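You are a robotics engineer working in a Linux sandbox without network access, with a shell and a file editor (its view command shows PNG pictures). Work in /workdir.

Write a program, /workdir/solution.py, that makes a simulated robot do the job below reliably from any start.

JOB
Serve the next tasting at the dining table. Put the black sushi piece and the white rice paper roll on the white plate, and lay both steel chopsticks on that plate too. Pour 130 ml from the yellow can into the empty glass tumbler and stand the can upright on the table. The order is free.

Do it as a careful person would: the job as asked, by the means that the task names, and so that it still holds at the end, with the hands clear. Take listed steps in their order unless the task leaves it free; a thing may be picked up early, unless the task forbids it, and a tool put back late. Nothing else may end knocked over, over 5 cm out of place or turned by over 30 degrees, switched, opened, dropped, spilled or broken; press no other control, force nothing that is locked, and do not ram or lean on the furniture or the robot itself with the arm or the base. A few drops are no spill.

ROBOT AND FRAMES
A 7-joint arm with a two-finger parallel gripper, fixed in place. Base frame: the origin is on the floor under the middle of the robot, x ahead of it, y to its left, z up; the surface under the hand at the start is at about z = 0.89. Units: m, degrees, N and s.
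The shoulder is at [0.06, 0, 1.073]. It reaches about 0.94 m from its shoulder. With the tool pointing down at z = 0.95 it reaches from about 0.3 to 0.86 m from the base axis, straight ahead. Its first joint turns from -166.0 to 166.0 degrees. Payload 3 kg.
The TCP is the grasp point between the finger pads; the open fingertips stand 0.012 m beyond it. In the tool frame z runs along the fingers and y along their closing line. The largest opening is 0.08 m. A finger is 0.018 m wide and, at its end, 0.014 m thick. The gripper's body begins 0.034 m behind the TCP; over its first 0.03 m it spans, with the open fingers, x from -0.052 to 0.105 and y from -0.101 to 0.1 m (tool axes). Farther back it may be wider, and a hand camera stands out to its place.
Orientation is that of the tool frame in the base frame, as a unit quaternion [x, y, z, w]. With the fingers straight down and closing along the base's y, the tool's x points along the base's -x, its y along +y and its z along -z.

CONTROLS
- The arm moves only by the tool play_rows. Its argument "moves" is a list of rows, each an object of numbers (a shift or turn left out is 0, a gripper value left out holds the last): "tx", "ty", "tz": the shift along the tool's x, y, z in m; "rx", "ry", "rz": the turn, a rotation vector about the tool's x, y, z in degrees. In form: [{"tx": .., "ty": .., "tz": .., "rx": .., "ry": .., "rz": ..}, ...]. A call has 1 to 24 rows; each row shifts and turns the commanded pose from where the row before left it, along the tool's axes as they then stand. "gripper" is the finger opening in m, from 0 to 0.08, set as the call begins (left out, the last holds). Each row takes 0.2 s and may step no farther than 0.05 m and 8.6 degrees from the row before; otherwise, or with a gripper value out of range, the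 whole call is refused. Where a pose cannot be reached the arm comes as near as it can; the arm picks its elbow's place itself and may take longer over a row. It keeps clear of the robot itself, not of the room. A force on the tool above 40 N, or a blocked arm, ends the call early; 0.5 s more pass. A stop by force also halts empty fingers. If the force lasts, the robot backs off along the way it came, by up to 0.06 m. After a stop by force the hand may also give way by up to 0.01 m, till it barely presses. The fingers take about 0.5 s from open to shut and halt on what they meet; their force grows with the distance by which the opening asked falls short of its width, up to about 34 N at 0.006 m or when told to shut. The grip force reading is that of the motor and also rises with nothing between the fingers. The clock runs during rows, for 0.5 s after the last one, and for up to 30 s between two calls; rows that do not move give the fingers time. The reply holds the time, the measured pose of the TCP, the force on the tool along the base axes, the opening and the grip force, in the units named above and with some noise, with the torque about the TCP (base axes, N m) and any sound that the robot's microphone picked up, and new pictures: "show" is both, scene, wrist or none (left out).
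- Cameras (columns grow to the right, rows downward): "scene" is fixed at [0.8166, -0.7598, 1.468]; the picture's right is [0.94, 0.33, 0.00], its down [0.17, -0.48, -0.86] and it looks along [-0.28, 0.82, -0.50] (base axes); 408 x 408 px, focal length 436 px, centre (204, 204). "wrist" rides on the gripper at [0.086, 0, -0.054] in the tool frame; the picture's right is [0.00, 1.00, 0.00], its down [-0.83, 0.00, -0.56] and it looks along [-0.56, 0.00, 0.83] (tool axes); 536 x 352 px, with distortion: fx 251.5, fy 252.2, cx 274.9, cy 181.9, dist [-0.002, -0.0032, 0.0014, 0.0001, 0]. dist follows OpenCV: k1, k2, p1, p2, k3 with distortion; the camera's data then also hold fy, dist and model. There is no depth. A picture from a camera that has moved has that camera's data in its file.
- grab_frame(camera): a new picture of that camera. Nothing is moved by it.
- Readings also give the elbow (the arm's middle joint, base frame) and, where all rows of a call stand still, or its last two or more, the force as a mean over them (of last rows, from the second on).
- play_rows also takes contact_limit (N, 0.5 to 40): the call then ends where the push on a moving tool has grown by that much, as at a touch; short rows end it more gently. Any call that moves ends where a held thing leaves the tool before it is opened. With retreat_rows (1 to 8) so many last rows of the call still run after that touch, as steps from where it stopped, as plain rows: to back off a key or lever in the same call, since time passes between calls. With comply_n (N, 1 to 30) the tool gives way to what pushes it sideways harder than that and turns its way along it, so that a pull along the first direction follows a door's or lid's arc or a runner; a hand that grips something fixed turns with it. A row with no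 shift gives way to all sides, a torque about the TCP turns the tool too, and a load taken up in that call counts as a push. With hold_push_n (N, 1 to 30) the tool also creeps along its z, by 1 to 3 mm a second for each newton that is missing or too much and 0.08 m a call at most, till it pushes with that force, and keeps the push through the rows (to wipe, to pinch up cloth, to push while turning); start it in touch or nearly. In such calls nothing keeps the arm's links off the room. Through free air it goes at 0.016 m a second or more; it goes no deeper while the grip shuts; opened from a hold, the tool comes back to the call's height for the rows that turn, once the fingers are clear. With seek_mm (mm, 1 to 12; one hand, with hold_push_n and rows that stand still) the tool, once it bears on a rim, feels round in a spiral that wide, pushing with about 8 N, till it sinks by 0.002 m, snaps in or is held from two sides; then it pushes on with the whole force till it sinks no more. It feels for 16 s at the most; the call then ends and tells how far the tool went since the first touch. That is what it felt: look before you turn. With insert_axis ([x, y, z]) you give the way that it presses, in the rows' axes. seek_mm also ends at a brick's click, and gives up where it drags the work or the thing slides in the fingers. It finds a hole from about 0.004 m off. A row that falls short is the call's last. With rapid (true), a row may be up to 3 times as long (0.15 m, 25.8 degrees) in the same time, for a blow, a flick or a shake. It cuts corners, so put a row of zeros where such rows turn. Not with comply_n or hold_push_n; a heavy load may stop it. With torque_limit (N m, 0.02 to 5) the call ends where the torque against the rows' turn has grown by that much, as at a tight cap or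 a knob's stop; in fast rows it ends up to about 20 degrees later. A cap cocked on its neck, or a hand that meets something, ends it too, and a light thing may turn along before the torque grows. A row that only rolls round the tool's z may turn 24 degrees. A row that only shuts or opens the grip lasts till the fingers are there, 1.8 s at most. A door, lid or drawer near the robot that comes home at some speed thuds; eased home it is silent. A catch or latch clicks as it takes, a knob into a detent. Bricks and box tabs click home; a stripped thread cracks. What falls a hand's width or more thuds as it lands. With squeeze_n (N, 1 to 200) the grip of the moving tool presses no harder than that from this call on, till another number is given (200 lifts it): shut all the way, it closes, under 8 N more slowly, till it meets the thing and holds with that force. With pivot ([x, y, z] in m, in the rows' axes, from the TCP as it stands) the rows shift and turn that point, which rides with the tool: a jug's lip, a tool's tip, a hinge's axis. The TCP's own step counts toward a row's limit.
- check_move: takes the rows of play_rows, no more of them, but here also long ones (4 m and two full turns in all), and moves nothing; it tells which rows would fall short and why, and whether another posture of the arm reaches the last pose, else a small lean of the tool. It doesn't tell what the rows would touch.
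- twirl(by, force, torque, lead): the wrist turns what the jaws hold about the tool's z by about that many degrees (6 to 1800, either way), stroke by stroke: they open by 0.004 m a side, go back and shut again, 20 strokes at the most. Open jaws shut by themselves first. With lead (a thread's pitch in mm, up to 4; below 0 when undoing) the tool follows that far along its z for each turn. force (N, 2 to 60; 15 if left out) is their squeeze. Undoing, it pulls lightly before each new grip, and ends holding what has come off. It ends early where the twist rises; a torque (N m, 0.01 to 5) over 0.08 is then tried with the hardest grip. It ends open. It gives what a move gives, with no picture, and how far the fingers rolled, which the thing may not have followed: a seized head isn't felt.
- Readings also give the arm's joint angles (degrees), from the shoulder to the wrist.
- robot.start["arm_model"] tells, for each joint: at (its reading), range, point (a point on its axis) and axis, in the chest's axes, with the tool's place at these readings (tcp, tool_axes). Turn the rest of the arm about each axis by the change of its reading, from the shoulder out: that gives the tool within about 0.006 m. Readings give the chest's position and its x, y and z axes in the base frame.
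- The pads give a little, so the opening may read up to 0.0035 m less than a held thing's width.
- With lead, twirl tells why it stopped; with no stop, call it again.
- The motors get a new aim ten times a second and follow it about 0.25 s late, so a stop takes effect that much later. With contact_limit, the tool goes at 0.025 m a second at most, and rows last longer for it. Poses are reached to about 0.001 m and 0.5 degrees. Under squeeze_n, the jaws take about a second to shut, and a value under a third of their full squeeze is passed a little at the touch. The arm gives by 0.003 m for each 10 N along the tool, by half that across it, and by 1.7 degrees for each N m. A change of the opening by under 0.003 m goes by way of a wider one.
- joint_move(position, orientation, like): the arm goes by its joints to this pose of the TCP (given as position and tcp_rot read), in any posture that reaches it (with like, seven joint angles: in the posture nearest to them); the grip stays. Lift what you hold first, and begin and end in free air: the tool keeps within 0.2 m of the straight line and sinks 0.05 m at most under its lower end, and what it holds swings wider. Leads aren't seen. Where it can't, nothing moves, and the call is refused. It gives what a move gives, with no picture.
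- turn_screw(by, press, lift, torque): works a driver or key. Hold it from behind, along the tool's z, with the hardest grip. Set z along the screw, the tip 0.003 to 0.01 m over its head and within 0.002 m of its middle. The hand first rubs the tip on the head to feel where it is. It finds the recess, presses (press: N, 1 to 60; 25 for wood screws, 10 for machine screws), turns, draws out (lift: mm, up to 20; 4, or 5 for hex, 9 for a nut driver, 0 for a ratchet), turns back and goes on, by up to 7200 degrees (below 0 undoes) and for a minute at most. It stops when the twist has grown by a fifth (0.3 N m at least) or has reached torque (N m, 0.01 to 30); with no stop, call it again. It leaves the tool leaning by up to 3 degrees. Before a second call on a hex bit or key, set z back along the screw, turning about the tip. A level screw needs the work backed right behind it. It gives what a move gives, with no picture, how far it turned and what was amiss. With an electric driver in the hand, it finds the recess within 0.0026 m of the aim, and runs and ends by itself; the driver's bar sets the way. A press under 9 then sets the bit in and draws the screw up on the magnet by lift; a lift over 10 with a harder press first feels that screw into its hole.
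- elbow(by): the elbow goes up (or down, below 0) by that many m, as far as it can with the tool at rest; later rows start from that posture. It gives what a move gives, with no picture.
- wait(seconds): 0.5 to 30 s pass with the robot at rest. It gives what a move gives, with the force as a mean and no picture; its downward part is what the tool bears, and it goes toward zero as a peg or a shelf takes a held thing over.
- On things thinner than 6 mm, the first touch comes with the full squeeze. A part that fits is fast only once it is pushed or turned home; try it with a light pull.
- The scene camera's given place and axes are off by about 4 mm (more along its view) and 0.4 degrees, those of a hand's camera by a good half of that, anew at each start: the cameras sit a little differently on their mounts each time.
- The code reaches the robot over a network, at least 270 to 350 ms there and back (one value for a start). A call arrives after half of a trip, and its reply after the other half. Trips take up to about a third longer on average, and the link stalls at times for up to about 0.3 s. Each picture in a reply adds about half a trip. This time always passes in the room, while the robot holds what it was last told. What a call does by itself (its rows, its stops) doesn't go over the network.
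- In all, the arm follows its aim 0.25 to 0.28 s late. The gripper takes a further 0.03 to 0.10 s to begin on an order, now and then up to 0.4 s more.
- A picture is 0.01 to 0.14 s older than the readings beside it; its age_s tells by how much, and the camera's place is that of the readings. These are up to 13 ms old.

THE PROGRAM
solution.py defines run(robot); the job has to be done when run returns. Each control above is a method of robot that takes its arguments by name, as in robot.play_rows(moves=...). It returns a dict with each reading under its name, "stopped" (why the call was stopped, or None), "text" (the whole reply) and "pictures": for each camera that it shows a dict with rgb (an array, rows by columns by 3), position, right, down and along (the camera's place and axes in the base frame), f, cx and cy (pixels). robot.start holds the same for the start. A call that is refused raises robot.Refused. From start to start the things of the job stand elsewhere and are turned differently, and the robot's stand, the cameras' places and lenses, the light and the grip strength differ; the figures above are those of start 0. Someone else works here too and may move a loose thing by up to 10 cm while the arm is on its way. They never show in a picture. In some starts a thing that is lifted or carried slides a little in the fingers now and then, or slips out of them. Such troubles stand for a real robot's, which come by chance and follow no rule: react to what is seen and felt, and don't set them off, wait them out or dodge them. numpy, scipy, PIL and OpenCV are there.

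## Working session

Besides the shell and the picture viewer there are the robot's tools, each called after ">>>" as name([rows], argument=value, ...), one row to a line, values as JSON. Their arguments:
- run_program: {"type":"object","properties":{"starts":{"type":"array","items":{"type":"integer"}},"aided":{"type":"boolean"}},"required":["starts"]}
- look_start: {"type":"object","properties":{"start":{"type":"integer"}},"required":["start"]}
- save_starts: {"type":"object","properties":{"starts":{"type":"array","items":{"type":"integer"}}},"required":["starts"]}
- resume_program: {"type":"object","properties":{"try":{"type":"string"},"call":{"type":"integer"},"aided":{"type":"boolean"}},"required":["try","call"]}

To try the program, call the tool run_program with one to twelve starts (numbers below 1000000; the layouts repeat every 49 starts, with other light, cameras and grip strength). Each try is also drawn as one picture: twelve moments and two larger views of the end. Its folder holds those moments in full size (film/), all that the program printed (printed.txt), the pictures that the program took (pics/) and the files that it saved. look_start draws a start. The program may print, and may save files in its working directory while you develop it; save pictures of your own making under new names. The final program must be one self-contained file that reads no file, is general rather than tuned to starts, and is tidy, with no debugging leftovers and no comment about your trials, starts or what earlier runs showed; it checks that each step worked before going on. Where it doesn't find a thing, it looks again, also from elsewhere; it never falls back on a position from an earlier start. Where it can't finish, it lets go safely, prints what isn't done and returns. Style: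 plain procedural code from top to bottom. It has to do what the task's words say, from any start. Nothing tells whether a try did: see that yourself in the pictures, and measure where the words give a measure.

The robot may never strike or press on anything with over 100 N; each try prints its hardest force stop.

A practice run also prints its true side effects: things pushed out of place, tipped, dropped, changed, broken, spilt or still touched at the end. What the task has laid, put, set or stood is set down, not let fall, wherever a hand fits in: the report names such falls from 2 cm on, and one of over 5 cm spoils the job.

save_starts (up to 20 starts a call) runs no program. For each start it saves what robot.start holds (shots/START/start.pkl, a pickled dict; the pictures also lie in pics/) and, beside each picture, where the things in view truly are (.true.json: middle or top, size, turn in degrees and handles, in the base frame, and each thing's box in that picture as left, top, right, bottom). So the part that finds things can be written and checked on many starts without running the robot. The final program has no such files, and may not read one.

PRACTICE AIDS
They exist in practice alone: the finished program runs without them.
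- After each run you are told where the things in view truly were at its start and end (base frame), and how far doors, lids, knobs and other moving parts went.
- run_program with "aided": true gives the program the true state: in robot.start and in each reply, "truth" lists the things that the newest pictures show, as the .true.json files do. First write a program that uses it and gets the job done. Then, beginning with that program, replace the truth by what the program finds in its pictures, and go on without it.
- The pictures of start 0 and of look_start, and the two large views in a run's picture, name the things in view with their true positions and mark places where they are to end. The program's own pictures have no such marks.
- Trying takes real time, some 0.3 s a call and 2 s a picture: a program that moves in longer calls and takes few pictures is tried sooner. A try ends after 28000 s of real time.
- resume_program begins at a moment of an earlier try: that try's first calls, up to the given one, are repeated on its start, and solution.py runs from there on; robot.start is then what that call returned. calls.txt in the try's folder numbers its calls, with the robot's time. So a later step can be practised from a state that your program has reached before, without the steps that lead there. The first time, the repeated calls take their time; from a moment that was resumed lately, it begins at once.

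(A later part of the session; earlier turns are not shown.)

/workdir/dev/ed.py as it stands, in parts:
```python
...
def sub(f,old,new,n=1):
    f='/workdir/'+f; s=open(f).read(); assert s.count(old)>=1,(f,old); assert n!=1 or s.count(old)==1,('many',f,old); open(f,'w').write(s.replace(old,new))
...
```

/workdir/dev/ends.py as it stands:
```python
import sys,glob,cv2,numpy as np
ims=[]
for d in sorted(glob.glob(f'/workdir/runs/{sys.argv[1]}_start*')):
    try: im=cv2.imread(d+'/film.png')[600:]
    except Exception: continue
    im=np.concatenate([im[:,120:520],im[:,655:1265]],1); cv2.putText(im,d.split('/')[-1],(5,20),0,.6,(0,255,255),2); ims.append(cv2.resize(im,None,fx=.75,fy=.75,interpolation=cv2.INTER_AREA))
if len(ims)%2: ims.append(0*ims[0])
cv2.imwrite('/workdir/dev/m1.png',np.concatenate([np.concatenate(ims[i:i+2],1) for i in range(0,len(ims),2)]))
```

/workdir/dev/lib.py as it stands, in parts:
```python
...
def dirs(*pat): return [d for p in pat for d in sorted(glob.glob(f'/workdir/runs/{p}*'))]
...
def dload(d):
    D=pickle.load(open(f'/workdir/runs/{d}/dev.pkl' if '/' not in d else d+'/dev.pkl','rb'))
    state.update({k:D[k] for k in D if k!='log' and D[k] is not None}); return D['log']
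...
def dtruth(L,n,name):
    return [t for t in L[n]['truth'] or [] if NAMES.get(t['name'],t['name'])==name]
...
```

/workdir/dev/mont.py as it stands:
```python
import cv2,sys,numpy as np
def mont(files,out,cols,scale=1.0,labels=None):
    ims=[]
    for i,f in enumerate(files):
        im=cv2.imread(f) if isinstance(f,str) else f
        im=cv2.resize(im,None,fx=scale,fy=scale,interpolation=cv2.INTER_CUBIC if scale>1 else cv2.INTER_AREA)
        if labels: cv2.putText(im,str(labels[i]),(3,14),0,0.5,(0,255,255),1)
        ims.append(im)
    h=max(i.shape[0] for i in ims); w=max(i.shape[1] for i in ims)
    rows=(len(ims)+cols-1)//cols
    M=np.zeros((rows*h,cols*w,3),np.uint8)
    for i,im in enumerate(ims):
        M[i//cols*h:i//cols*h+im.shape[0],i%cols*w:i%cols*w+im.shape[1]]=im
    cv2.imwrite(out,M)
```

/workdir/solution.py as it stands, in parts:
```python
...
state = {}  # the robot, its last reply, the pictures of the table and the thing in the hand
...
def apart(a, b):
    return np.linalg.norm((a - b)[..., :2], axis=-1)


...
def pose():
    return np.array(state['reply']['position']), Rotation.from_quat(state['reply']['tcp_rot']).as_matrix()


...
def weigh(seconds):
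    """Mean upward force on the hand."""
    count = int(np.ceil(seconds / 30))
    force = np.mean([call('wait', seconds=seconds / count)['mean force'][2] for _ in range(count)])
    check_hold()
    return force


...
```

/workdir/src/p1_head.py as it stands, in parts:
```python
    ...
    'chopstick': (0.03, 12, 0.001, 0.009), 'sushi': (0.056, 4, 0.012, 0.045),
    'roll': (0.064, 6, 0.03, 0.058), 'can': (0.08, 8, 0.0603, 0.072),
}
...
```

>>> run_program(starts=[21,54,59,64,66,69], aided=true)

```text
start 21: the program ran to its end; ended at 1435 s after 350 calls; force stops 0; side effects: none; picture: runs/029_start21/film.png
truly, at the start (base frame, m): steel chopstick middle [0.481, -0.592, 0.893], turned -2.0 degrees; side plate middle [0.371, -0.162, 0.9], turned -32.0 degrees; steel chopstick middle [0.428, -0.433, 0.893], turned 114.0 degrees; sushi piece middle [0.645, -0.384, 0.958]; rice paper roll middle [0.805, -0.368, 0.966]; sparkling water can middle [0.801, 0.04, 0.95], turned 79.0 degrees; tumbler middle [0.291, 0.046, 0.936], turned 162.0 degrees; pickled cabbage bit middle [0.626, -0.198, 0.95], turned -90.0 degrees; pickled cabbage bit middle [0.62, -0.271, 0.949], turned -90.0 degrees; ring pull middle [0.803, 0.049, 1.012], turned to 16.0 degrees (shut 0.0, open 80.0); courgette lasagne middle [0.796, -0.149, 0.963]; teaspoon middle [0.625, 0.03, 0.897], turned 6.0 degrees; nut cheese crumb middle [0.754, -0.229, 0.951], turned -90.0 degrees
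truly, at the end (base frame, m): steel chopstick middle [0.402, -0.156, 0.913], turned 93.0 degrees; side plate middle [0.371, -0.162, 0.9], turned -32.0 degrees; steel chopstick middle [0.427, -0.158, 0.913], turned 92.0 degrees; sushi piece middle [0.353, -0.214, 0.911]; rice paper roll middle [0.347, -0.138, 0.918]; sparkling water can middle [0.455, 0.054, 0.95], turned -55.0 degrees; tumbler middle [0.291, 0.046, 0.936], turned 162.0 degrees; pickled cabbage bit middle [0.626, -0.198, 0.95], turned -90.0 degrees
truly, parts that move: ring pull turns from 0 (shut) to 80 (open) degrees: 16 at the start, 15.9 to 16 on the way, 15.9 at the end; dessert takeaway box left flap turns from 0 (shut) to 100 (open) degrees: 88 at the start, 88 to 88 on the way, 88 at the end; dessert takeaway box front flap turns from 0 (shut) to 100 (open) degrees: 100 at the start, 100 to 100 on the way, 100 at the end; dessert takeaway box back flap turns from 0 (shut) to 100 (open) degrees: 86 at the start, 86 to 86 on the way, 86 at the end; dessert takeaway box right flap turns from 0 (shut) to 100 (open) degrees: 104 at the start, 104 to 104 on the way, 104 at the end; lasagne takeaway box front flap turns from 0 (shut) to 100 (open) degrees: 84 at the start, 84 to 84 on the way, 84 at the end; lasagne takeaway box left flap turns from 0 (shut) to 100 (open) degrees: 90 at the start, 90 to 90 on the way, 90 at the end
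Trouble: the fingers did not get hold of the chopstick.
Poured 133 ml by weight.

start 54: the program ran to its end; ended at 1094 s after 332 calls; force stops 0; side effects: none; picture: runs/029_start54/film.png
truly, at the start (base frame, m): steel chopstick middle [0.523, 0.051, 0.893], turned 22.0 degrees; side plate middle [0.39, 0.197, 0.9], turned -117.0 degrees; steel chopstick middle [0.6, -0.073, 0.893], turned -128.0 degrees; sushi piece middle [0.692, 0.22, 0.958]; rice paper roll middle [0.794, 0.345, 0.966]; sparkling water can middle [0.519, 0.634, 0.95], turned -40.0 degrees; tumbler middle [0.272, 0.392, 0.936], turned -113.0 degrees; pickled cabbage bit middle [0.595, 0.282, 0.949], turned -45.0 degrees; pickled cabbage bit middle [0.547, 0.338, 0.95], turned -45.0 degrees
truly, at the end (base frame, m): steel chopstick middle [0.419, 0.202, 0.913], turned 104.0 degrees; side plate middle [0.389, 0.195, 0.9], turned -119.0 degrees; steel chopstick middle [0.447, 0.205, 0.913], turned -76.0 degrees; sushi piece middle [0.381, 0.142, 0.91]; rice paper roll middle [0.359, 0.213, 0.918]; sparkling water can middle [0.168, 0.491, 0.95], turned 156.0 degrees; tumbler middle [0.272, 0.392, 0.936], turned -113.0 degrees; pickled cabbage bit middle [0.547, 0.338, 0.95], turned -45.0 degrees; pickled cabbage bit middle [0.595, 0.282, 0.949], turned -45.0 degrees; pickled cabbage bit middle [0.614, 0.276, 0.948], turned -45.0 degrees; teaspoon middle [0.385, 0.499, 0.897], turned 51.0 degrees; ring pull middle [0.159, 0.495, 1.012], turned to 15.9 degrees (shut 0.0, open 80.0); courgette lasagne middle [0.632, 0.493, 0.963]; bamboo serving board middle [0.703, 0.372, 0.917], turned -40.0 degrees; brown paper liner middle [0.653, 0.489, 0.945]; steel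 fork middle [0.602, 0.563, 0.955], turned 34.0 degrees
truly, parts that move: ring pull turns from 0 (shut) to 80 (open) degrees: 16 at the start, 15.9 to 16 on the way, 15.9 at the end; dessert takeaway box left flap turns from 0 (shut) to 100 (open) degrees: 88 at the start, 88 to 88 on the way, 88 at the end; dessert takeaway box front flap turns from 0 (shut) to 100 (open) degrees: 100 at the start, 100 to 100 on the way, 100 at the end; dessert takeaway box back flap turns from 0 (shut) to 100 (open) degrees: 86 at the start, 86 to 86 on the way, 86 at the end; dessert takeaway box right flap turns from 0 (shut) to 100 (open) degrees: 104 at the start, 104 to 104 on the way, 104 at the end; lasagne takeaway box front flap turns from 0 (shut) to 100 (open) degrees: 84 at the start, 84 to 84 on the way, 84 at the end; lasagne takeaway box left flap turns from 0 (shut) to 100 (open) degrees: 90 at the start, 90 to 90 on the way, 90 at the end
Trouble: the fingers did not get hold of the chopstick.
Poured 130 ml by weight.

start 59: the program ran to its end; ended at 1065 s after 304 calls; force stops 0; side effects: none; picture: runs/029_start59/film.png
truly, at the start (base frame, m): steel chopstick middle [0.589, -0.148, 0.893], turned 133.0 degrees; side plate middle [0.393, 0.229, 0.9], turned 41.0 degrees; steel chopstick middle [0.736, -0.068, 0.893], turned -100.0 degrees; sushi piece middle [0.692, 0.22, 0.958]; rice paper roll middle [0.794, 0.345, 0.966]; sparkling water can middle [0.513, 0.776, 0.95], turned -53.0 degrees; tumbler middle [0.128, 0.53, 0.936], turned 100.0 degrees
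truly, at the end (base frame, m): steel chopstick middle [0.386, 0.258, 0.913], turned -162.0 degrees; side plate middle [0.395, 0.228, 0.9], turned 39.0 degrees; steel chopstick middle [0.375, 0.281, 0.913], turned 18.0 degrees; sushi piece middle [0.45, 0.221, 0.91]; rice paper roll middle [0.378, 0.199, 0.918]; sparkling water can middle [0.129, 0.396, 0.95], turned -151.0 degrees; tumbler middle [0.128, 0.53, 0.936], turned 100.0 degrees; pickled cabbage bit middle [0.547, 0.338, 0.95], turned -45.0 degrees; teaspoon middle [0.385, 0.499, 0.897], turned 51.0 degrees; courgette lasagne middle [0.632, 0.493, 0.963]; bamboo serving board middle [0.703, 0.372, 0.917], turned -40.0 degrees; brown paper liner middle [0.653, 0.489, 0.945]; pickled cabbage bit middle [0.765, 0.293, 0.951], turned -45.0 degrees; steel fork middle [0.602, 0.563, 0.955], turned 34.0 degrees
truly, parts that move: dessert takeaway box left flap turns from 0 (shut) to 100 (open) degrees: 88 at the start, 88 to 88 on the way, 88 at the end; dessert takeaway box front flap turns from 0 (shut) to 100 (open) degrees: 100 at the start, 100 to 100 on the way, 100 at the end; dessert takeaway box back flap turns from 0 (shut) to 100 (open) degrees: 86 at the start, 86 to 86 on the way, 86 at the end; dessert takeaway box right flap turns from 0 (shut) to 100 (open) degrees: 104 at the start, 104 to 104 on the way, 104 at the end; lasagne takeaway box front flap turns from 0 (shut) to 100 (open) degrees: 84 at the start, 84 to 84 on the way, 84 at the end; lasagne takeaway box left flap turns from 0 (shut) to 100 (open) degrees: 90 at the start, 90 to 90 on the way, 90 at the end; ring pull turns from 0 (shut) to 80 (open) degrees: 16 at the start, 15.9 to 16 on the way, 15.9 at the end
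Poured 133 ml by weight.

start 64: the program ran to its end; ended at 1037 s after 305 calls; force stops 0; side effects: none; picture: runs/029_start64/film.png
truly, at the start (base frame, m): steel chopstick middle [0.569, -0.081, 0.893], turned -153.0 degrees; side plate middle [0.453, 0.053, 0.9], turned -28.0 degrees; steel chopstick middle [0.732, -0.288, 0.893], turned -78.0 degrees; sushi piece middle [0.763, 0.15, 0.958]; rice paper roll middle [0.865, 0.275, 0.966]; sparkling water can middle [0.439, 0.565, 0.95], turned 140.0 degrees; tumbler middle [0.24, 0.373, 0.936], turned 130.0 degrees; pickled cabbage bit middle [0.665, 0.212, 0.949], turned -45.0 degrees; pickled cabbage bit middle [0.618, 0.268, 0.95], turned -45.0 degrees
truly, at the end (base frame, m): steel chopstick middle [0.482, 0.042, 0.913], turned -85.0 degrees; side plate middle [0.45, 0.05, 0.9], turned -31.0 degrees; steel chopstick middle [0.508, 0.052, 0.913], turned -85.0 degrees; sushi piece middle [0.434, -0.001, 0.91]; rice paper roll middle [0.423, 0.073, 0.918]; sparkling water can middle [0.345, 0.463, 0.95], turned 5.0 degrees; tumbler middle [0.24, 0.373, 0.936], turned 130.0 degrees; pickled cabbage bit middle [0.665, 0.212, 0.949], turned -45.0 degrees; pickled cabbage bit middle [0.685, 0.206, 0.948], turned -45.0 degrees; ring pull middle [0.355, 0.464, 1.012], turned to 15.9 degrees (shut 0.0, open 80.0); teaspoon middle [0.456, 0.428, 0.897], turned 51.0 degrees; courgette lasagne middle [0.703, 0.422, 0.963]; bamboo serving board middle [0.773, 0.302, 0.917], turned -40.0 degrees; brown paper liner middle [0.724, 0.418, 0.945]
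truly, parts that move: ring pull turns from 0 (shut) to 80 (open) degrees: 16 at the start, 15.9 to 16 on the way, 15.9 at the end; dessert takeaway box left flap turns from 0 (shut) to 100 (open) degrees: 88 at the start, 88 to 88 on the way, 88 at the end; dessert takeaway box front flap turns from 0 (shut) to 100 (open) degrees: 100 at the start, 100 to 100 on the way, 100 at the end; dessert takeaway box right flap turns from 0 (shut) to 100 (open) degrees: 104 at the start, 104 to 104 on the way, 104 at the end; dessert takeaway box back flap turns from 0 (shut) to 100 (open) degrees: 86 at the start, 86 to 86 on the way, 86 at the end; lasagne takeaway box front flap turns from 0 (shut) to 100 (open) degrees: 84 at the start, 84 to 84 on the way, 84 at the end; lasagne takeaway box left flap turns from 0 (shut) to 100 (open) degrees: 90 at the start, 90 to 90 on the way, 90 at the end
Poured 128 ml by weight.

start 66: the program ran to its end; ended at 1250 s after 321 calls; force stops 0; side effects: none; picture: runs/029_start66/film.png
truly, at the start (base frame, m): steel chopstick middle [0.435, -0.42, 0.893], turned 0.0 degrees; side plate middle [0.354, -0.3, 0.9], turned -179.0 degrees; steel chopstick middle [0.462, -0.684, 0.893], turned -49.0 degrees; sushi piece middle [0.645, -0.384, 0.958]; rice paper roll middle [0.805, -0.368, 0.966]; sparkling water can middle [0.924, 0.044, 0.95], turned 86.0 degrees; tumbler middle [0.385, 0.012, 0.936], turned 133.0 degrees; pickled cabbage bit middle [0.62, -0.271, 0.949], turned -90.0 degrees; pickled cabbage bit middle [0.626, -0.198, 0.95], turned -90.0 degrees
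truly, at the end (base frame, m): steel chopstick middle [0.395, -0.34, 0.913], turned 44.0 degrees; side plate middle [0.353, -0.3, 0.9], turned -180.0 degrees; steel chopstick middle [0.378, -0.321, 0.913], turned 44.0 degrees; sushi piece middle [0.303, -0.32, 0.91]; rice paper roll middle [0.357, -0.265, 0.918]; sparkling water can middle [0.458, -0.127, 0.95], turned -79.0 degrees; tumbler middle [0.385, 0.012, 0.936], turned 133.0 degrees
truly, parts that move: ring pull turns from 0 (shut) to 80 (open) degrees: 16 at the start, 15.9 to 16 on the way, 15.9 at the end; dessert takeaway box left flap turns from 0 (shut) to 100 (open) degrees: 88 at the start, 88 to 88 on the way, 88 at the end; dessert takeaway box front flap turns from 0 (shut) to 100 (open) degrees: 100 at the start, 100 to 100 on the way, 100 at the end; dessert takeaway box right flap turns from 0 (shut) to 100 (open) degrees: 104 at the start, 104 to 104 on the way, 104 at the end; lasagne takeaway box front flap turns from 0 (shut) to 100 (open) degrees: 84 at the start, 84 to 84 on the way, 84 at the end; lasagne takeaway box left flap turns from 0 (shut) to 100 (open) degrees: 90 at the start, 90 to 90 on the way, 90 at the end; dessert takeaway box back flap turns from 0 (shut) to 100 (open) degrees: 86 at the start, 86 to 86 on the way, 86 at the end
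Poured 132 ml by weight.

start 69: the program ran to its end; ended at 1093 s after 308 calls; force stops 0; side effects: none; picture: runs/029_start69/film.png
truly, at the start (base frame, m): steel chopstick middle [0.567, -0.09, 0.893], turned -168.0 degrees; side plate middle [0.419, 0.121, 0.9], turned 86.0 degrees; steel chopstick middle [0.707, -0.153, 0.893], turned -130.0 degrees; sushi piece middle [0.727, 0.185, 0.958]; rice paper roll middle [0.829, 0.31, 0.966]; sparkling water can middle [0.361, 0.575, 0.95], turned -52.0 degrees; tumbler middle [0.346, 0.322, 0.936], turned 132.0 degrees; pickled cabbage bit middle [0.63, 0.247, 0.949], turned -45.0 degrees; pickled cabbage bit middle [0.582, 0.303, 0.95], turned -45.0 degrees; nut cheese crumb middle [0.694, 0.372, 0.951], turned -45.0 degrees
truly, at the end (base frame, m): steel chopstick middle [0.448, 0.124, 0.913], turned -74.0 degrees; side plate middle [0.416, 0.118, 0.9], turned 83.0 degrees; steel chopstick middle [0.474, 0.13, 0.913], turned -74.0 degrees; sushi piece middle [0.41, 0.066, 0.91]; rice paper roll middle [0.385, 0.132, 0.918]; sparkling water can middle [0.272, 0.438, 0.95], turned 145.0 degrees; tumbler middle [0.346, 0.322, 0.936], turned 132.0 degrees; pickled cabbage bit middle [0.582, 0.303, 0.95], turned -45.0 degrees; pickled cabbage bit middle [0.63, 0.247, 0.949], turned -45.0 degrees; pickled cabbage bit middle [0.649, 0.241, 0.948], turned -45.0 degrees; teaspoon middle [0.421, 0.463, 0.897], turned 51.0 degrees; courgette lasagne middle [0.667, 0.458, 0.963]; bamboo serving board middle [0.738, 0.337, 0.917], turned -40.0 degrees; brown paper liner middle [0.688, 0.454, 0.945]; steel fork middle [0.637, 0.528, 0.955], turned 35.0 degrees
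truly, parts that move: ring pull turns from 0 (shut) to 80 (open) degrees: 16 at the start, 15.9 to 16 on the way, 15.9 at the end; dessert takeaway box left flap turns from 0 (shut) to 100 (open) degrees: 88 at the start, 88 to 88 on the way, 88 at the end; dessert takeaway box front flap turns from 0 (shut) to 100 (open) degrees: 100 at the start, 100 to 100 on the way, 100 at the end; dessert takeaway box back flap turns from 0 (shut) to 100 (open) degrees: 86 at the start, 86 to 86 on the way, 86 at the end; dessert takeaway box right flap turns from 0 (shut) to 100 (open) degrees: 104 at the start, 104 to 104 on the way, 104 at the end; lasagne takeaway box left flap turns from 0 (shut) to 100 (open) degrees: 90 at the start, 90 to 90 on the way, 90 at the end
Poured 129 ml by weight.
```

```bash
cd /workdir; python dev/ends.py 029; python - <<'E'
exec(open('dev/lib.py').read())
L=dload('029_start54')
for n in range(len(L)-1,0,-1):
    t=dtruth(L,n,'tumbler')
    if t: print(n,t[0]); break
print(dtruth(L,0,'tumbler') or dtruth(L,1,'tumbler'))
print([dtruth(L,n,'can') for n in (1,len(L)-9)])
E
grep -h -E "TROUBLE|pick can|TOUCH|STOP|REFUSED" runs/029*/log.txt | cut -c1-160
```

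```text
87 {'name': 'tumbler', 'centre': [0.272, 0.392, 0.936], 'size': [0.08, 0.078, 0.092], 'yaw': -113.0, 'tilt': 0, 'foot_top_z': [0.89, 0.982]}
[{'name': 'tumbler', 'centre': [0.272, 0.392, 0.936], 'size': [0.08, 0.078, 0.092], 'yaw': -113.0, 'tilt': 0, 'foot_top_z': [0.89, 0.982]}]
[[{'name': 'sparkling water can', 'centre': [0.519, 0.634, 0.95], 'size': [0.066, 0.064, 0.12], 'yaw': -40.0, 'tilt': 0, 'foot_top_z': [0.89, 1.01]}], [{'name': 'sparkling water can', 'centre': [0.168, 0.491, 0.95], 'size': [0.066, 0.064, 0.12], 'yaw': 156.0, 'tilt': 0, 'foot_top_z': [0.89, 1.01]}]]
 227.0 TROUBLE in pick the fingers did not get hold of the chopstick [ 0.4798 -0.5925  0.9024] 0.0301
 611.5 pick can [0.7987 0.0436 1.0017] w 0.0634 F 22.5 hole -52 rel -0.1 [-20.  -0.  30.]
 123.4 TROUBLE in pick the fingers did not get hold of the chopstick [ 0.6009 -0.0732  0.9026] 0.0301
 604.1 pick can [0.5222 0.6279 1.0019] w 0.0639 F 26.8 hole 45 rel -4.5 [-20.  -0.  29.]
 527.1 pick can [0.5107 0.7712 1.0059] w 0.0634 F 19.8 hole 52 rel 0.2 [-23.   0.  30.]
 523.2 pick can [0.4332 0.5644 1.0024] w 0.0631 F 28.5 hole -51 rel 0.1 [-19.   0.  30.]
 504.4 pick can [0.9207 0.0476 1.0036] w 0.0631 F 25.0 hole -51 rel 0.3 [-22.  -0.  29.]
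 504.7 pick can [0.3595 0.5705 1.0028] w 0.0631 F 22.5 hole 51 rel -0.1 [-17.   0.  28.]
```

View /workdir/dev/m1.png

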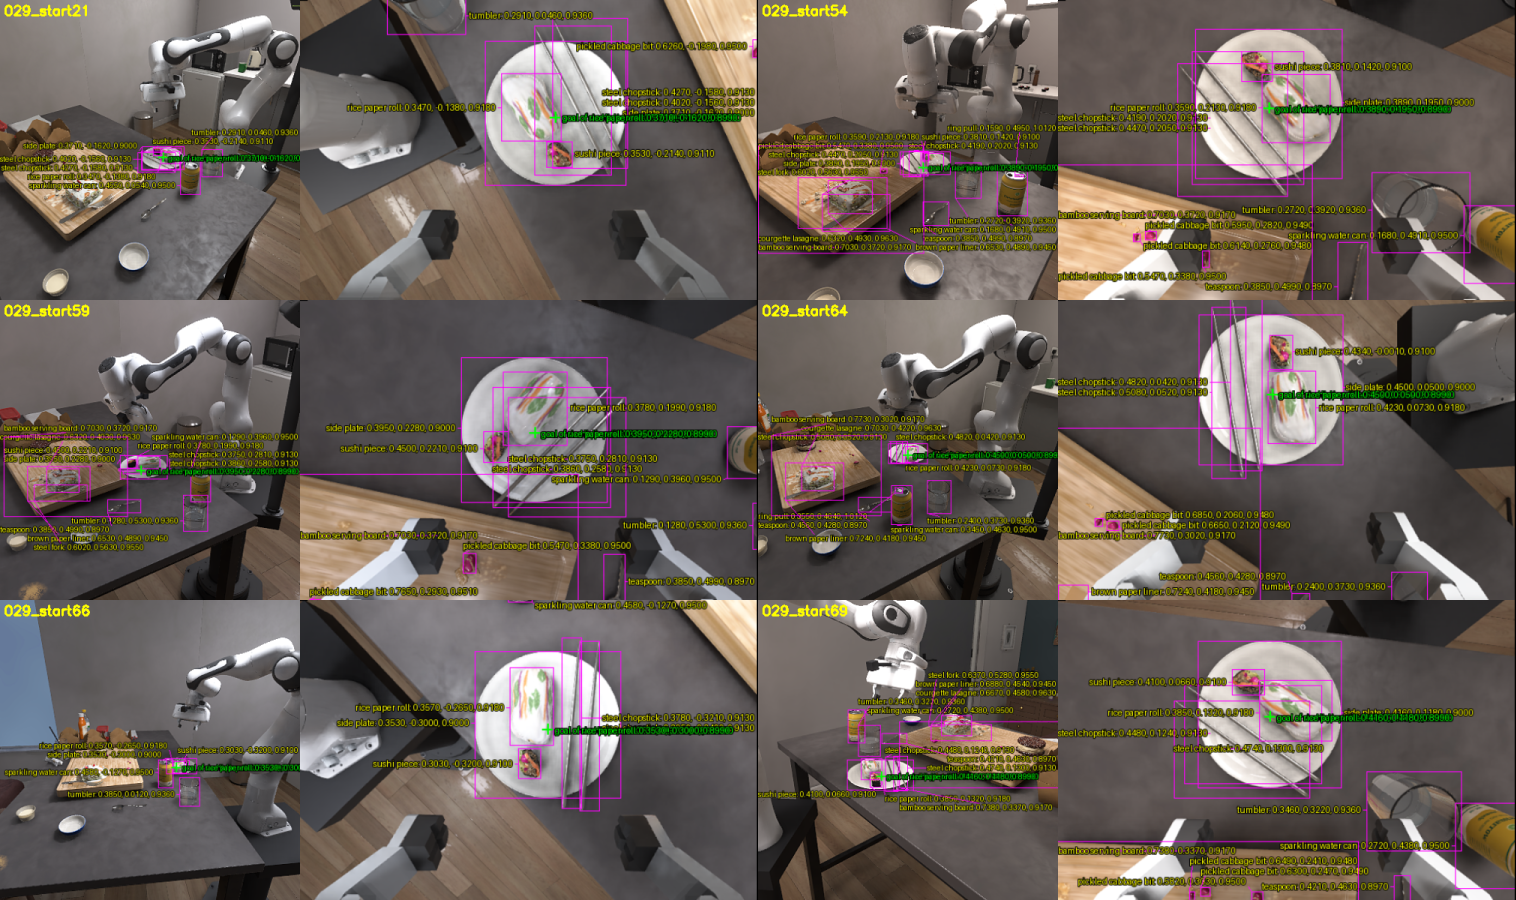

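```bash
cd /workdir && for r in 21 54; do grep -B6 -A5 "TROUBLE" runs/029_start$r/log.txt | cut -c1-150; echo; done; grep -E "weigh|tilt_dry|stand_can" runs/029_start54/log.txt | cut -c1-120; awk '$2>985 && $2<1030' runs/029_start54/calls.txt
```

```text
 187.0 locate chopstick 2 -> chopstick 2 [ 0.4791 -0.5926] yaw 177 sc 0.64 [ 0.555  -0.5345  1.1197] 0.0795 
 187.0 serving_grasps 630 ([0.479, -0.593, 0.904], 90, 52, 0.0)
 202.1    see_chopstick [1v n23] chopstick [ 0.4844 -0.5926] yaw 177 sc 0.52
 202.1    see_chopstick [1v n23] chopstick [ 0.4912 -0.593 ] yaw 177 sc 0.53
 202.1 is_unmoved chopstick 2 [ 0.4791 -0.5926] yaw 177 sc 0.64 -> True [ 0.478  -0.5921  0.9684] 0.0795 
 221.1 lower_to_touch 0.902 0.02 2 -> None [ 0.4797 -0.5927  0.9024] 0.0298 
 227.0 TROUBLE in pick the fingers did not get hold of the chopstick [ 0.4798 -0.5925  0.9024] 0.0301
 240.7    see_plate [2v n25] plate [ 0.3713 -0.1626] yaw 0 sc 0.83
 240.7 locate plate -> plate [ 0.3713 -0.1626] yaw 0 sc 0.83 [ 0.3765 -0.2752  1.1154] 0.08 
 249.3    see_chopstick [2v n27] chopstick [ 0.4881 -0.5322] yaw 173 sc 0.63
 249.3    see_chopstick [1v n27] chopstick [ 0.484  -0.5339] yaw 174 sc 0.71
 249.3    see_chopstick [1v n27] chopstick [ 0.4867 -0.5301] yaw 174 sc 0.61

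  80.9 locate chopstick 1 -> chopstick 1 [ 0.6005 -0.0722] yaw 53 sc 0.77 [ 0.6588 -0.1438  1.1205] 0.08 
  80.9 serving_grasps 698 ([0.6, -0.072, 0.904], 90, 60, 0.0)
  97.0    see_chopstick [1v n15] chopstick [ 0.603  -0.0686] yaw 51 sc 0.70
  97.0    see_chopstick [1v n15] chopstick [ 0.6167 -0.0514] yaw 51 sc 0.71
  97.0 is_unmoved chopstick 1 [ 0.6005 -0.0722] yaw 53 sc 0.77 -> True [ 0.6011 -0.0713  0.9689] 0.08 
 117.0 lower_to_touch 0.902 0.02 2 -> None [ 0.6009 -0.0731  0.9025] 0.0301 
 123.4 TROUBLE in pick the fingers did not get hold of the chopstick [ 0.6009 -0.0732  0.9026] 0.0301
 138.3    see_plate [2v n17] plate [0.3898 0.1961] yaw 0 sc 0.81
 138.3 locate plate -> plate [0.3898 0.1961] yaw 0 sc 0.81 [0.4706 0.1181 1.1161] 0.08 
 144.6    see_chopstick [2v n19] chopstick [ 0.647  -0.1441] yaw 47 sc 0.76
 144.6    see_chopstick [1v n19] chopstick [ 0.6455 -0.1455] yaw 47 sc 0.74
 144.6    see_chopstick [1v n19] chopstick [ 0.6498 -0.1412] yaw 47 sc 0.78

 727.1 weigh (90,) -2.41 0.0 tilt 0.0
 731.3 tilt_dry {'offset': 45, 'toward': np.float64(-28.365067939830922), 'foot': 0.02, 'cost': np.float64 48 -> None [0
 757.0 weigh (8,) -2.36 5.1 tilt 63.0
 773.2 weigh (8,) -2.39 2.0 tilt 67.0
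 789.5 weigh (8,) -2.18 23.4 tilt 71.0
 805.4 weigh (8,) -1.9 52.0 tilt 75.0
 821.1 weigh (8,) -1.64 78.5 tilt 79.0
 837.0 weigh (8,) -1.26 117.2 tilt 83.0
 867.8 weigh (30,) -1.28 115.2 tilt 83.0
 882.9 weigh (8,) -1.14 129.5 tilt 84.4
 913.8 weigh (30,) -1.11 132.5 tilt 84.4
 975.5 weigh (60,) -1.15 128.4 tilt 84.4
 988.1 tilt_dry {'offset': 45, 'toward': np.float64(-28.365067939830922), 'foot': 0.02, 'cost': np.float64 0 -> None [0.
1018.8 stand_can -> None [0.1493 0.5436 1.0985] 0.0797 
273 988.1 s play_rows
274 988.4 s grab_frame
275 994.5 s check_move
276 995.8 s play_rows
277 999.3 s play_rows
278 999.6 s grab_frame
279 1004.9 s play_rows
280 1010.1 s play_rows
281 1011.3 s play_rows
282 1012.6 s play_rows
283 1014.4 s play_rows
284 1016.5 s play_rows
285 1017.5 s play_rows
286 1018.8 s play_rows
287 1020.5 s joint_move
288 1020.9 s grab_frame
289 1023.7 s joint_move
290 1024.0 s grab_frame
291 1025.7 s play_rows
292 1026.9 s play_rows
293 1029.0 s joint_move
294 1029.4 s grab_frame
```

```bash
cd /workdir && cat > dev/exp_weigh.py <<'E'

def run(robot):
    state.update(robot=robot, reply=robot.start, held=None, mount=np.zeros(6), blocked=[], doubted=[], laid=set())
    print('upright after the pour', weigh(300), pose()[0])
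E
cat src/p[0-9]*.py dev/exp_weigh.py > solution.py; cat > dev/t_mover.py <<'E'
exec(open('dev/lib.py').read())
for d in dirs('013','016','018','019','024','029'):
    if not os.path.exists(d+'/dev.pkl'): continue
    L=dload(d); seen={}
    for n,e in enumerate(L):
        for t in e['truth'] or []:
            nm=t['name']
            if nm in('steel chopstick','ring pull') or 'bit' in nm or 'crumb' in nm: continue
            c=np.array(t['centre'])
            if nm in seen and apart(c,seen[nm][0])>0.015:
                held=any(L[k]['held'] is not None for k in range(seen[nm][1],n+1))
                if not held or nm not in('sushi piece','rice paper roll','sparkling water can'): print(d[-11:],nm,seen[nm][1],n,L[seen[nm][1]]['t'],e['t'],seen[nm][0],c)
            seen[nm]=(c,n)
E
python dev/t_mover.py
```

```text
013_start14 side plate 35 36 328.3 367.6 [0.238 0.209 0.9  ] [0.209 0.214 0.9  ]
/013_start9 dessert takeaway box front flap 22 23 164.7 177.2 [ 0.945 -0.072  0.982] [ 0.974 -0.049  0.958]
016_start14 teaspoon 55 56 606.5 628.1 [0.35  0.463 0.897] [0.334 0.467 0.897]
019_start23 chocolate cookie sandwich 39 43 363.8 395.9 [0.925 0.207 0.965] [0.935 0.195 0.965]
024_start21 sparkling water can 62 63 632.7 664.7 [ 0.822 -0.006  0.95 ] [0.876 0.024 0.922]
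```

>>> resume_program(try="029_start54", call=274)

```text
start 54: the program ran to its end; ended at 1288 s after 10 calls; force stops 0; side effects: can is still touched; picture: runs/030_start54/film.png
truly, at the start (base frame, m): steel chopstick middle [0.523, 0.051, 0.893], turned 22.0 degrees; side plate middle [0.39, 0.197, 0.9], turned -117.0 degrees; steel chopstick middle [0.6, -0.073, 0.893], turned -128.0 degrees; sushi piece middle [0.692, 0.22, 0.958]; rice paper roll middle [0.794, 0.345, 0.966]; sparkling water can middle [0.519, 0.634, 0.95], turned -40.0 degrees; tumbler middle [0.272, 0.392, 0.936], turned -113.0 degrees; pickled cabbage bit middle [0.595, 0.282, 0.949], turned -45.0 degrees; pickled cabbage bit middle [0.547, 0.338, 0.95], turned -45.0 degrees
truly, at the end (base frame, m): steel chopstick middle [0.417, 0.201, 0.913], turned 103.0 degrees; side plate middle [0.387, 0.194, 0.9], turned -120.0 degrees; steel chopstick middle [0.445, 0.203, 0.913], turned -77.0 degrees; sushi piece middle [0.38, 0.141, 0.91]; rice paper roll middle [0.359, 0.213, 0.918]; sparkling water can middle [0.179, 0.441, 0.969], turned 153.0 degrees; tumbler middle [0.272, 0.392, 0.936], turned -113.0 degrees; ring pull middle [0.171, 0.444, 1.031], turned to 15.7 degrees (shut 0.0, open 80.0); teaspoon middle [0.385, 0.499, 0.897], turned 51.0 degrees; dip dish middle [0.445, 0.707, 0.905], turned -45.0 degrees; pickled cabbage bit middle [0.547, 0.338, 0.95], turned -45.0 degrees; steel fork middle [0.602, 0.563, 0.955], turned 34.0 degrees
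truly, parts that move: ring pull turns from 0 (shut) to 80 (open) degrees: 16 at the start, 15.7 to 16 on the way, 15.7 at the end; dessert takeaway box left flap turns from 0 (shut) to 100 (open) degrees: 88 at the start, 88 to 88 on the way, 88 at the end; dessert takeaway box front flap turns from 0 (shut) to 100 (open) degrees: 100 at the start, 100 to 100 on the way, 100 at the end; dessert takeaway box back flap turns from 0 (shut) to 100 (open) degrees: 86 at the start, 86 to 86 on the way, 86 at the end; dessert takeaway box right flap turns from 0 (shut) to 100 (open) degrees: 104 at the start, 104 to 104 on the way, 104 at the end; lasagne takeaway box front flap turns from 0 (shut) to 100 (open) degrees: 84 at the start, 84 to 84 on the way, 84 at the end; lasagne takeaway box left flap turns from 0 (shut) to 100 (open) degrees: 90 at the start, 90 to 90 on the way, 90 at the end
upright after the pour -1.142 [0.1775 0.4471 1.004 ]
```

```bash
cd /workdir && cat > dev/t_nudge.py <<'E'
exec(open('dev/lib.py').read())
import re
for d in dirs(*sys.argv[1:]):
    if not os.path.exists(d+'/dev.pkl'): continue
    L=dload(d); first={}; last={}
    for n,e in enumerate(L):
        for t in e['truth'] or []:
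            nm=t['name']
            if nm in('steel chopstick','ring pull','sushi piece','rice paper roll','sparkling water can') or 'bit' in nm or 'crumb' in nm: continue
            if sum(x['name']==nm for x in e['truth'])>1: first[nm]=None
            first.setdefault(nm,t); last[nm]=t
    g=re.findall(r'locate roll.*\n.*serving_grasps \d+ (.*)',open(d+'/log.txt').read())
    print(d[-11:],g[:1],[(nm,round(1000*apart(np.array(first[nm]['centre']),np.array(last[nm]['centre'])))) for nm in first if first[nm] and apart(np.array(first[nm]['centre']),np.array(last[nm]['centre']))>0.0025])
print(last.get('chocolate cookie sandwich'), dtruth(L,3,'roll'), dtruth(L,4,'roll'))
E
python dev/t_nudge.py 018 019 024 029; grep -h "pick roll" runs/0{18,19,24,29}*/log.txt | awk '{print $(NF-1)}' | sort | uniq -c
```

```text
018_start13 ['([0.755, -0.418, 0.97], 80, 21, 2.33)'] []
018_start14 ['([0.749, 0.303, 0.97], 72, 191, 2.27)'] [('side plate', 6)]
018_start16 ['([0.749, 0.303, 0.97], 65, 191, 2.67)'] []
018_start21 ['([0.805, -0.368, 0.973], 71, 198, 2.55)'] []
018_start22 ['([0.855, -0.367, 0.97], 64, 197, 3.15)'] [('side plate', 4)]
018_start32 ['([0.749, 0.302, 0.97], 80, 191, 1.78)'] []
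019_start23 ['([0.864, 0.274, 0.97], 72, 196, 0.72)'] [('side plate', 4), ('chocolate cookie sandwich', 16)]
019_start24 ['([0.839, 0.316, 0.97], 72, 193, 2.48)'] []
019_start25 ['([0.83, 0.239, 0.973], 71, 199, 1.54)'] []
019_start27 ['([0.819, 0.232, 0.97], 72, 198, 3.94)'] [('side plate', 6), ('tumbler', 39), ('teaspoon', 3)]
019_start28 ['([0.864, 0.275, 0.97], 72, 196, 0.72)'] [('chocolate cookie sandwich', 4)]
019_start30 ['([0.829, 0.309, 0.973], 71, 195, 2.55)'] []
019_start31 ['([0.755, -0.018, 0.97], 90, 172, 1.88)'] [('side plate', 5), ('chocolate cookie sandwich', 3)]
019_start33 ['([0.757, 0.309, 0.97], 90, 191, 1.66)'] [('chocolate cookie sandwich', 3)]
024_start14 ['([0.749, 0.303, 0.97], 65, 191, 2.1)'] [('side plate', 4)]
024_start21 ['([0.805, -0.368, 0.973], 71, 198, 2.55)'] []
024_start23 ['([0.864, 0.274, 0.97], 72, 196, 0.72)'] [('side plate', 3), ('chocolate cookie sandwich', 15)]
024_start27 ['([0.829, 0.239, 0.97], 72, 198, 3.95)'] [('side plate', 7)]
024_start76 ['([0.829, 0.239, 0.97], 72, 198, 2.22)'] []
/024_start9 ['([0.865, 0.274, 0.97], 72, 196, 0.72)'] [('side plate', 3), ('chocolate cookie sandwich', 14)]
029_start21 ['([0.805, -0.368, 0.973], 71, 198, 2.51)'] []
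029_start54 ['([0.783, 0.338, 0.97], 80, 190, 0.99)'] []
029_start59 ['([0.785, 0.337, 0.97], 80, 190, 0.99)'] []
029_start64 ['([0.854, 0.268, 0.97], 72, 196, 1.7)'] [('side plate', 4)]
029_start66 ['([0.793, -0.365, 0.97], 80, 16, 0.99)'] []
029_start69 ['([0.828, 0.309, 0.97], 80, 193, 2.16)'] [('side plate', 4), ('chocolate cookie sandwich', 4)]
{'name': 'chocolate cookie sandwich', 'centre': [0.892, 0.241, 0.965], 'corners': [[0.923, 0.272, 0.953], [0.849, 0.249, 0.952], [0.874, 0.202, 0.981], [0.931, 0.221, 0.952]], 'top_z': 0.987} [{'name': 'rice paper roll', 'centre': [0.829, 0.31, 0.966], 'corners': [[0.847, 0.349, 0.964], [0.785, 0.305, 0.963], [0.799, 0.267, 0.962], [0.872, 0.314, 0.959]], 'top_z': 0.992}] [{'name': 'rice paper roll', 'centre': [0.829, 0.31, 0.966], 'corners': [[0.847, 0.349, 0.964], [0.785, 0.305, 0.963], [0.799, 0.267, 0.962], [0.872, 0.314, 0.959]], 'top_z': 0.992}]
      1 0.042
      1 0.0427
      1 0.0436
      1 0.0442
      1 0.0443
      1 0.0444
      1 0.0445
      2 0.0448
      2 0.0449
      1 0.0451
      1 0.0454
      1 0.0455
      3 0.0456
      1 0.0457
      1 0.0459
      2 0.046
      1 0.0461
      1 0.0462
      1 0.0465
      1 0.0471
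      1 0.0473
```

```bash
cd /workdir && python - <<'E'
exec(open('dev/ed.py').read())
sub('src/p1_head.py',"'roll': (0.064, 6, 0.03, 0.058)","'roll': (0.058, 6, 0.03, 0.054)")
sub('src/p6_steps.py',"def run(robot):\n","def run(robot):\n    state.clear()\n")
E
bash dev/build.sh final; awk 'length>120' solution.py | wc -l;  awk 'length>130' solution.py | wc -l; python -m pyflakes solution.py 2>&1 | head; python - <<'E'
import re,ast
s=open('/workdir/solution.py').read(); t=ast.parse(s)
names=[n.name for n in t.body if isinstance(n,ast.FunctionDef)]+[x.id for n in t.body if isinstance(n,ast.Assign) for tt in n.targets for x in ast.walk(tt) if isinstance(x,ast.Name)]
print([n for n in names if len(re.findall(r'\b'+n+r'\b',s))<2])
top=set(names)
for f in ast.walk(t):
    if isinstance(f,ast.FunctionDef):
        loc={x.id for x in ast.walk(f) if isinstance(x,ast.Name) and isinstance(x.ctx,ast.Store)}|{a.arg for a in f.args.args}
        used={x.id for x in ast.walk(f) if isinstance(x,ast.Name) and isinstance(x.ctx,ast.Load)}
        if loc&top: print('shadow',f.name,loc&top)
        if loc-used-{'_'}: print('unused',f.name,loc-used-{'_'})
E
bash dev/build.sh
```

```text
1344 solution.py
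29
6
python3.13: No module named pyflakes
[]
shadow above {'rise'}
shadow look_at {'run'}
1396 solution.py
```

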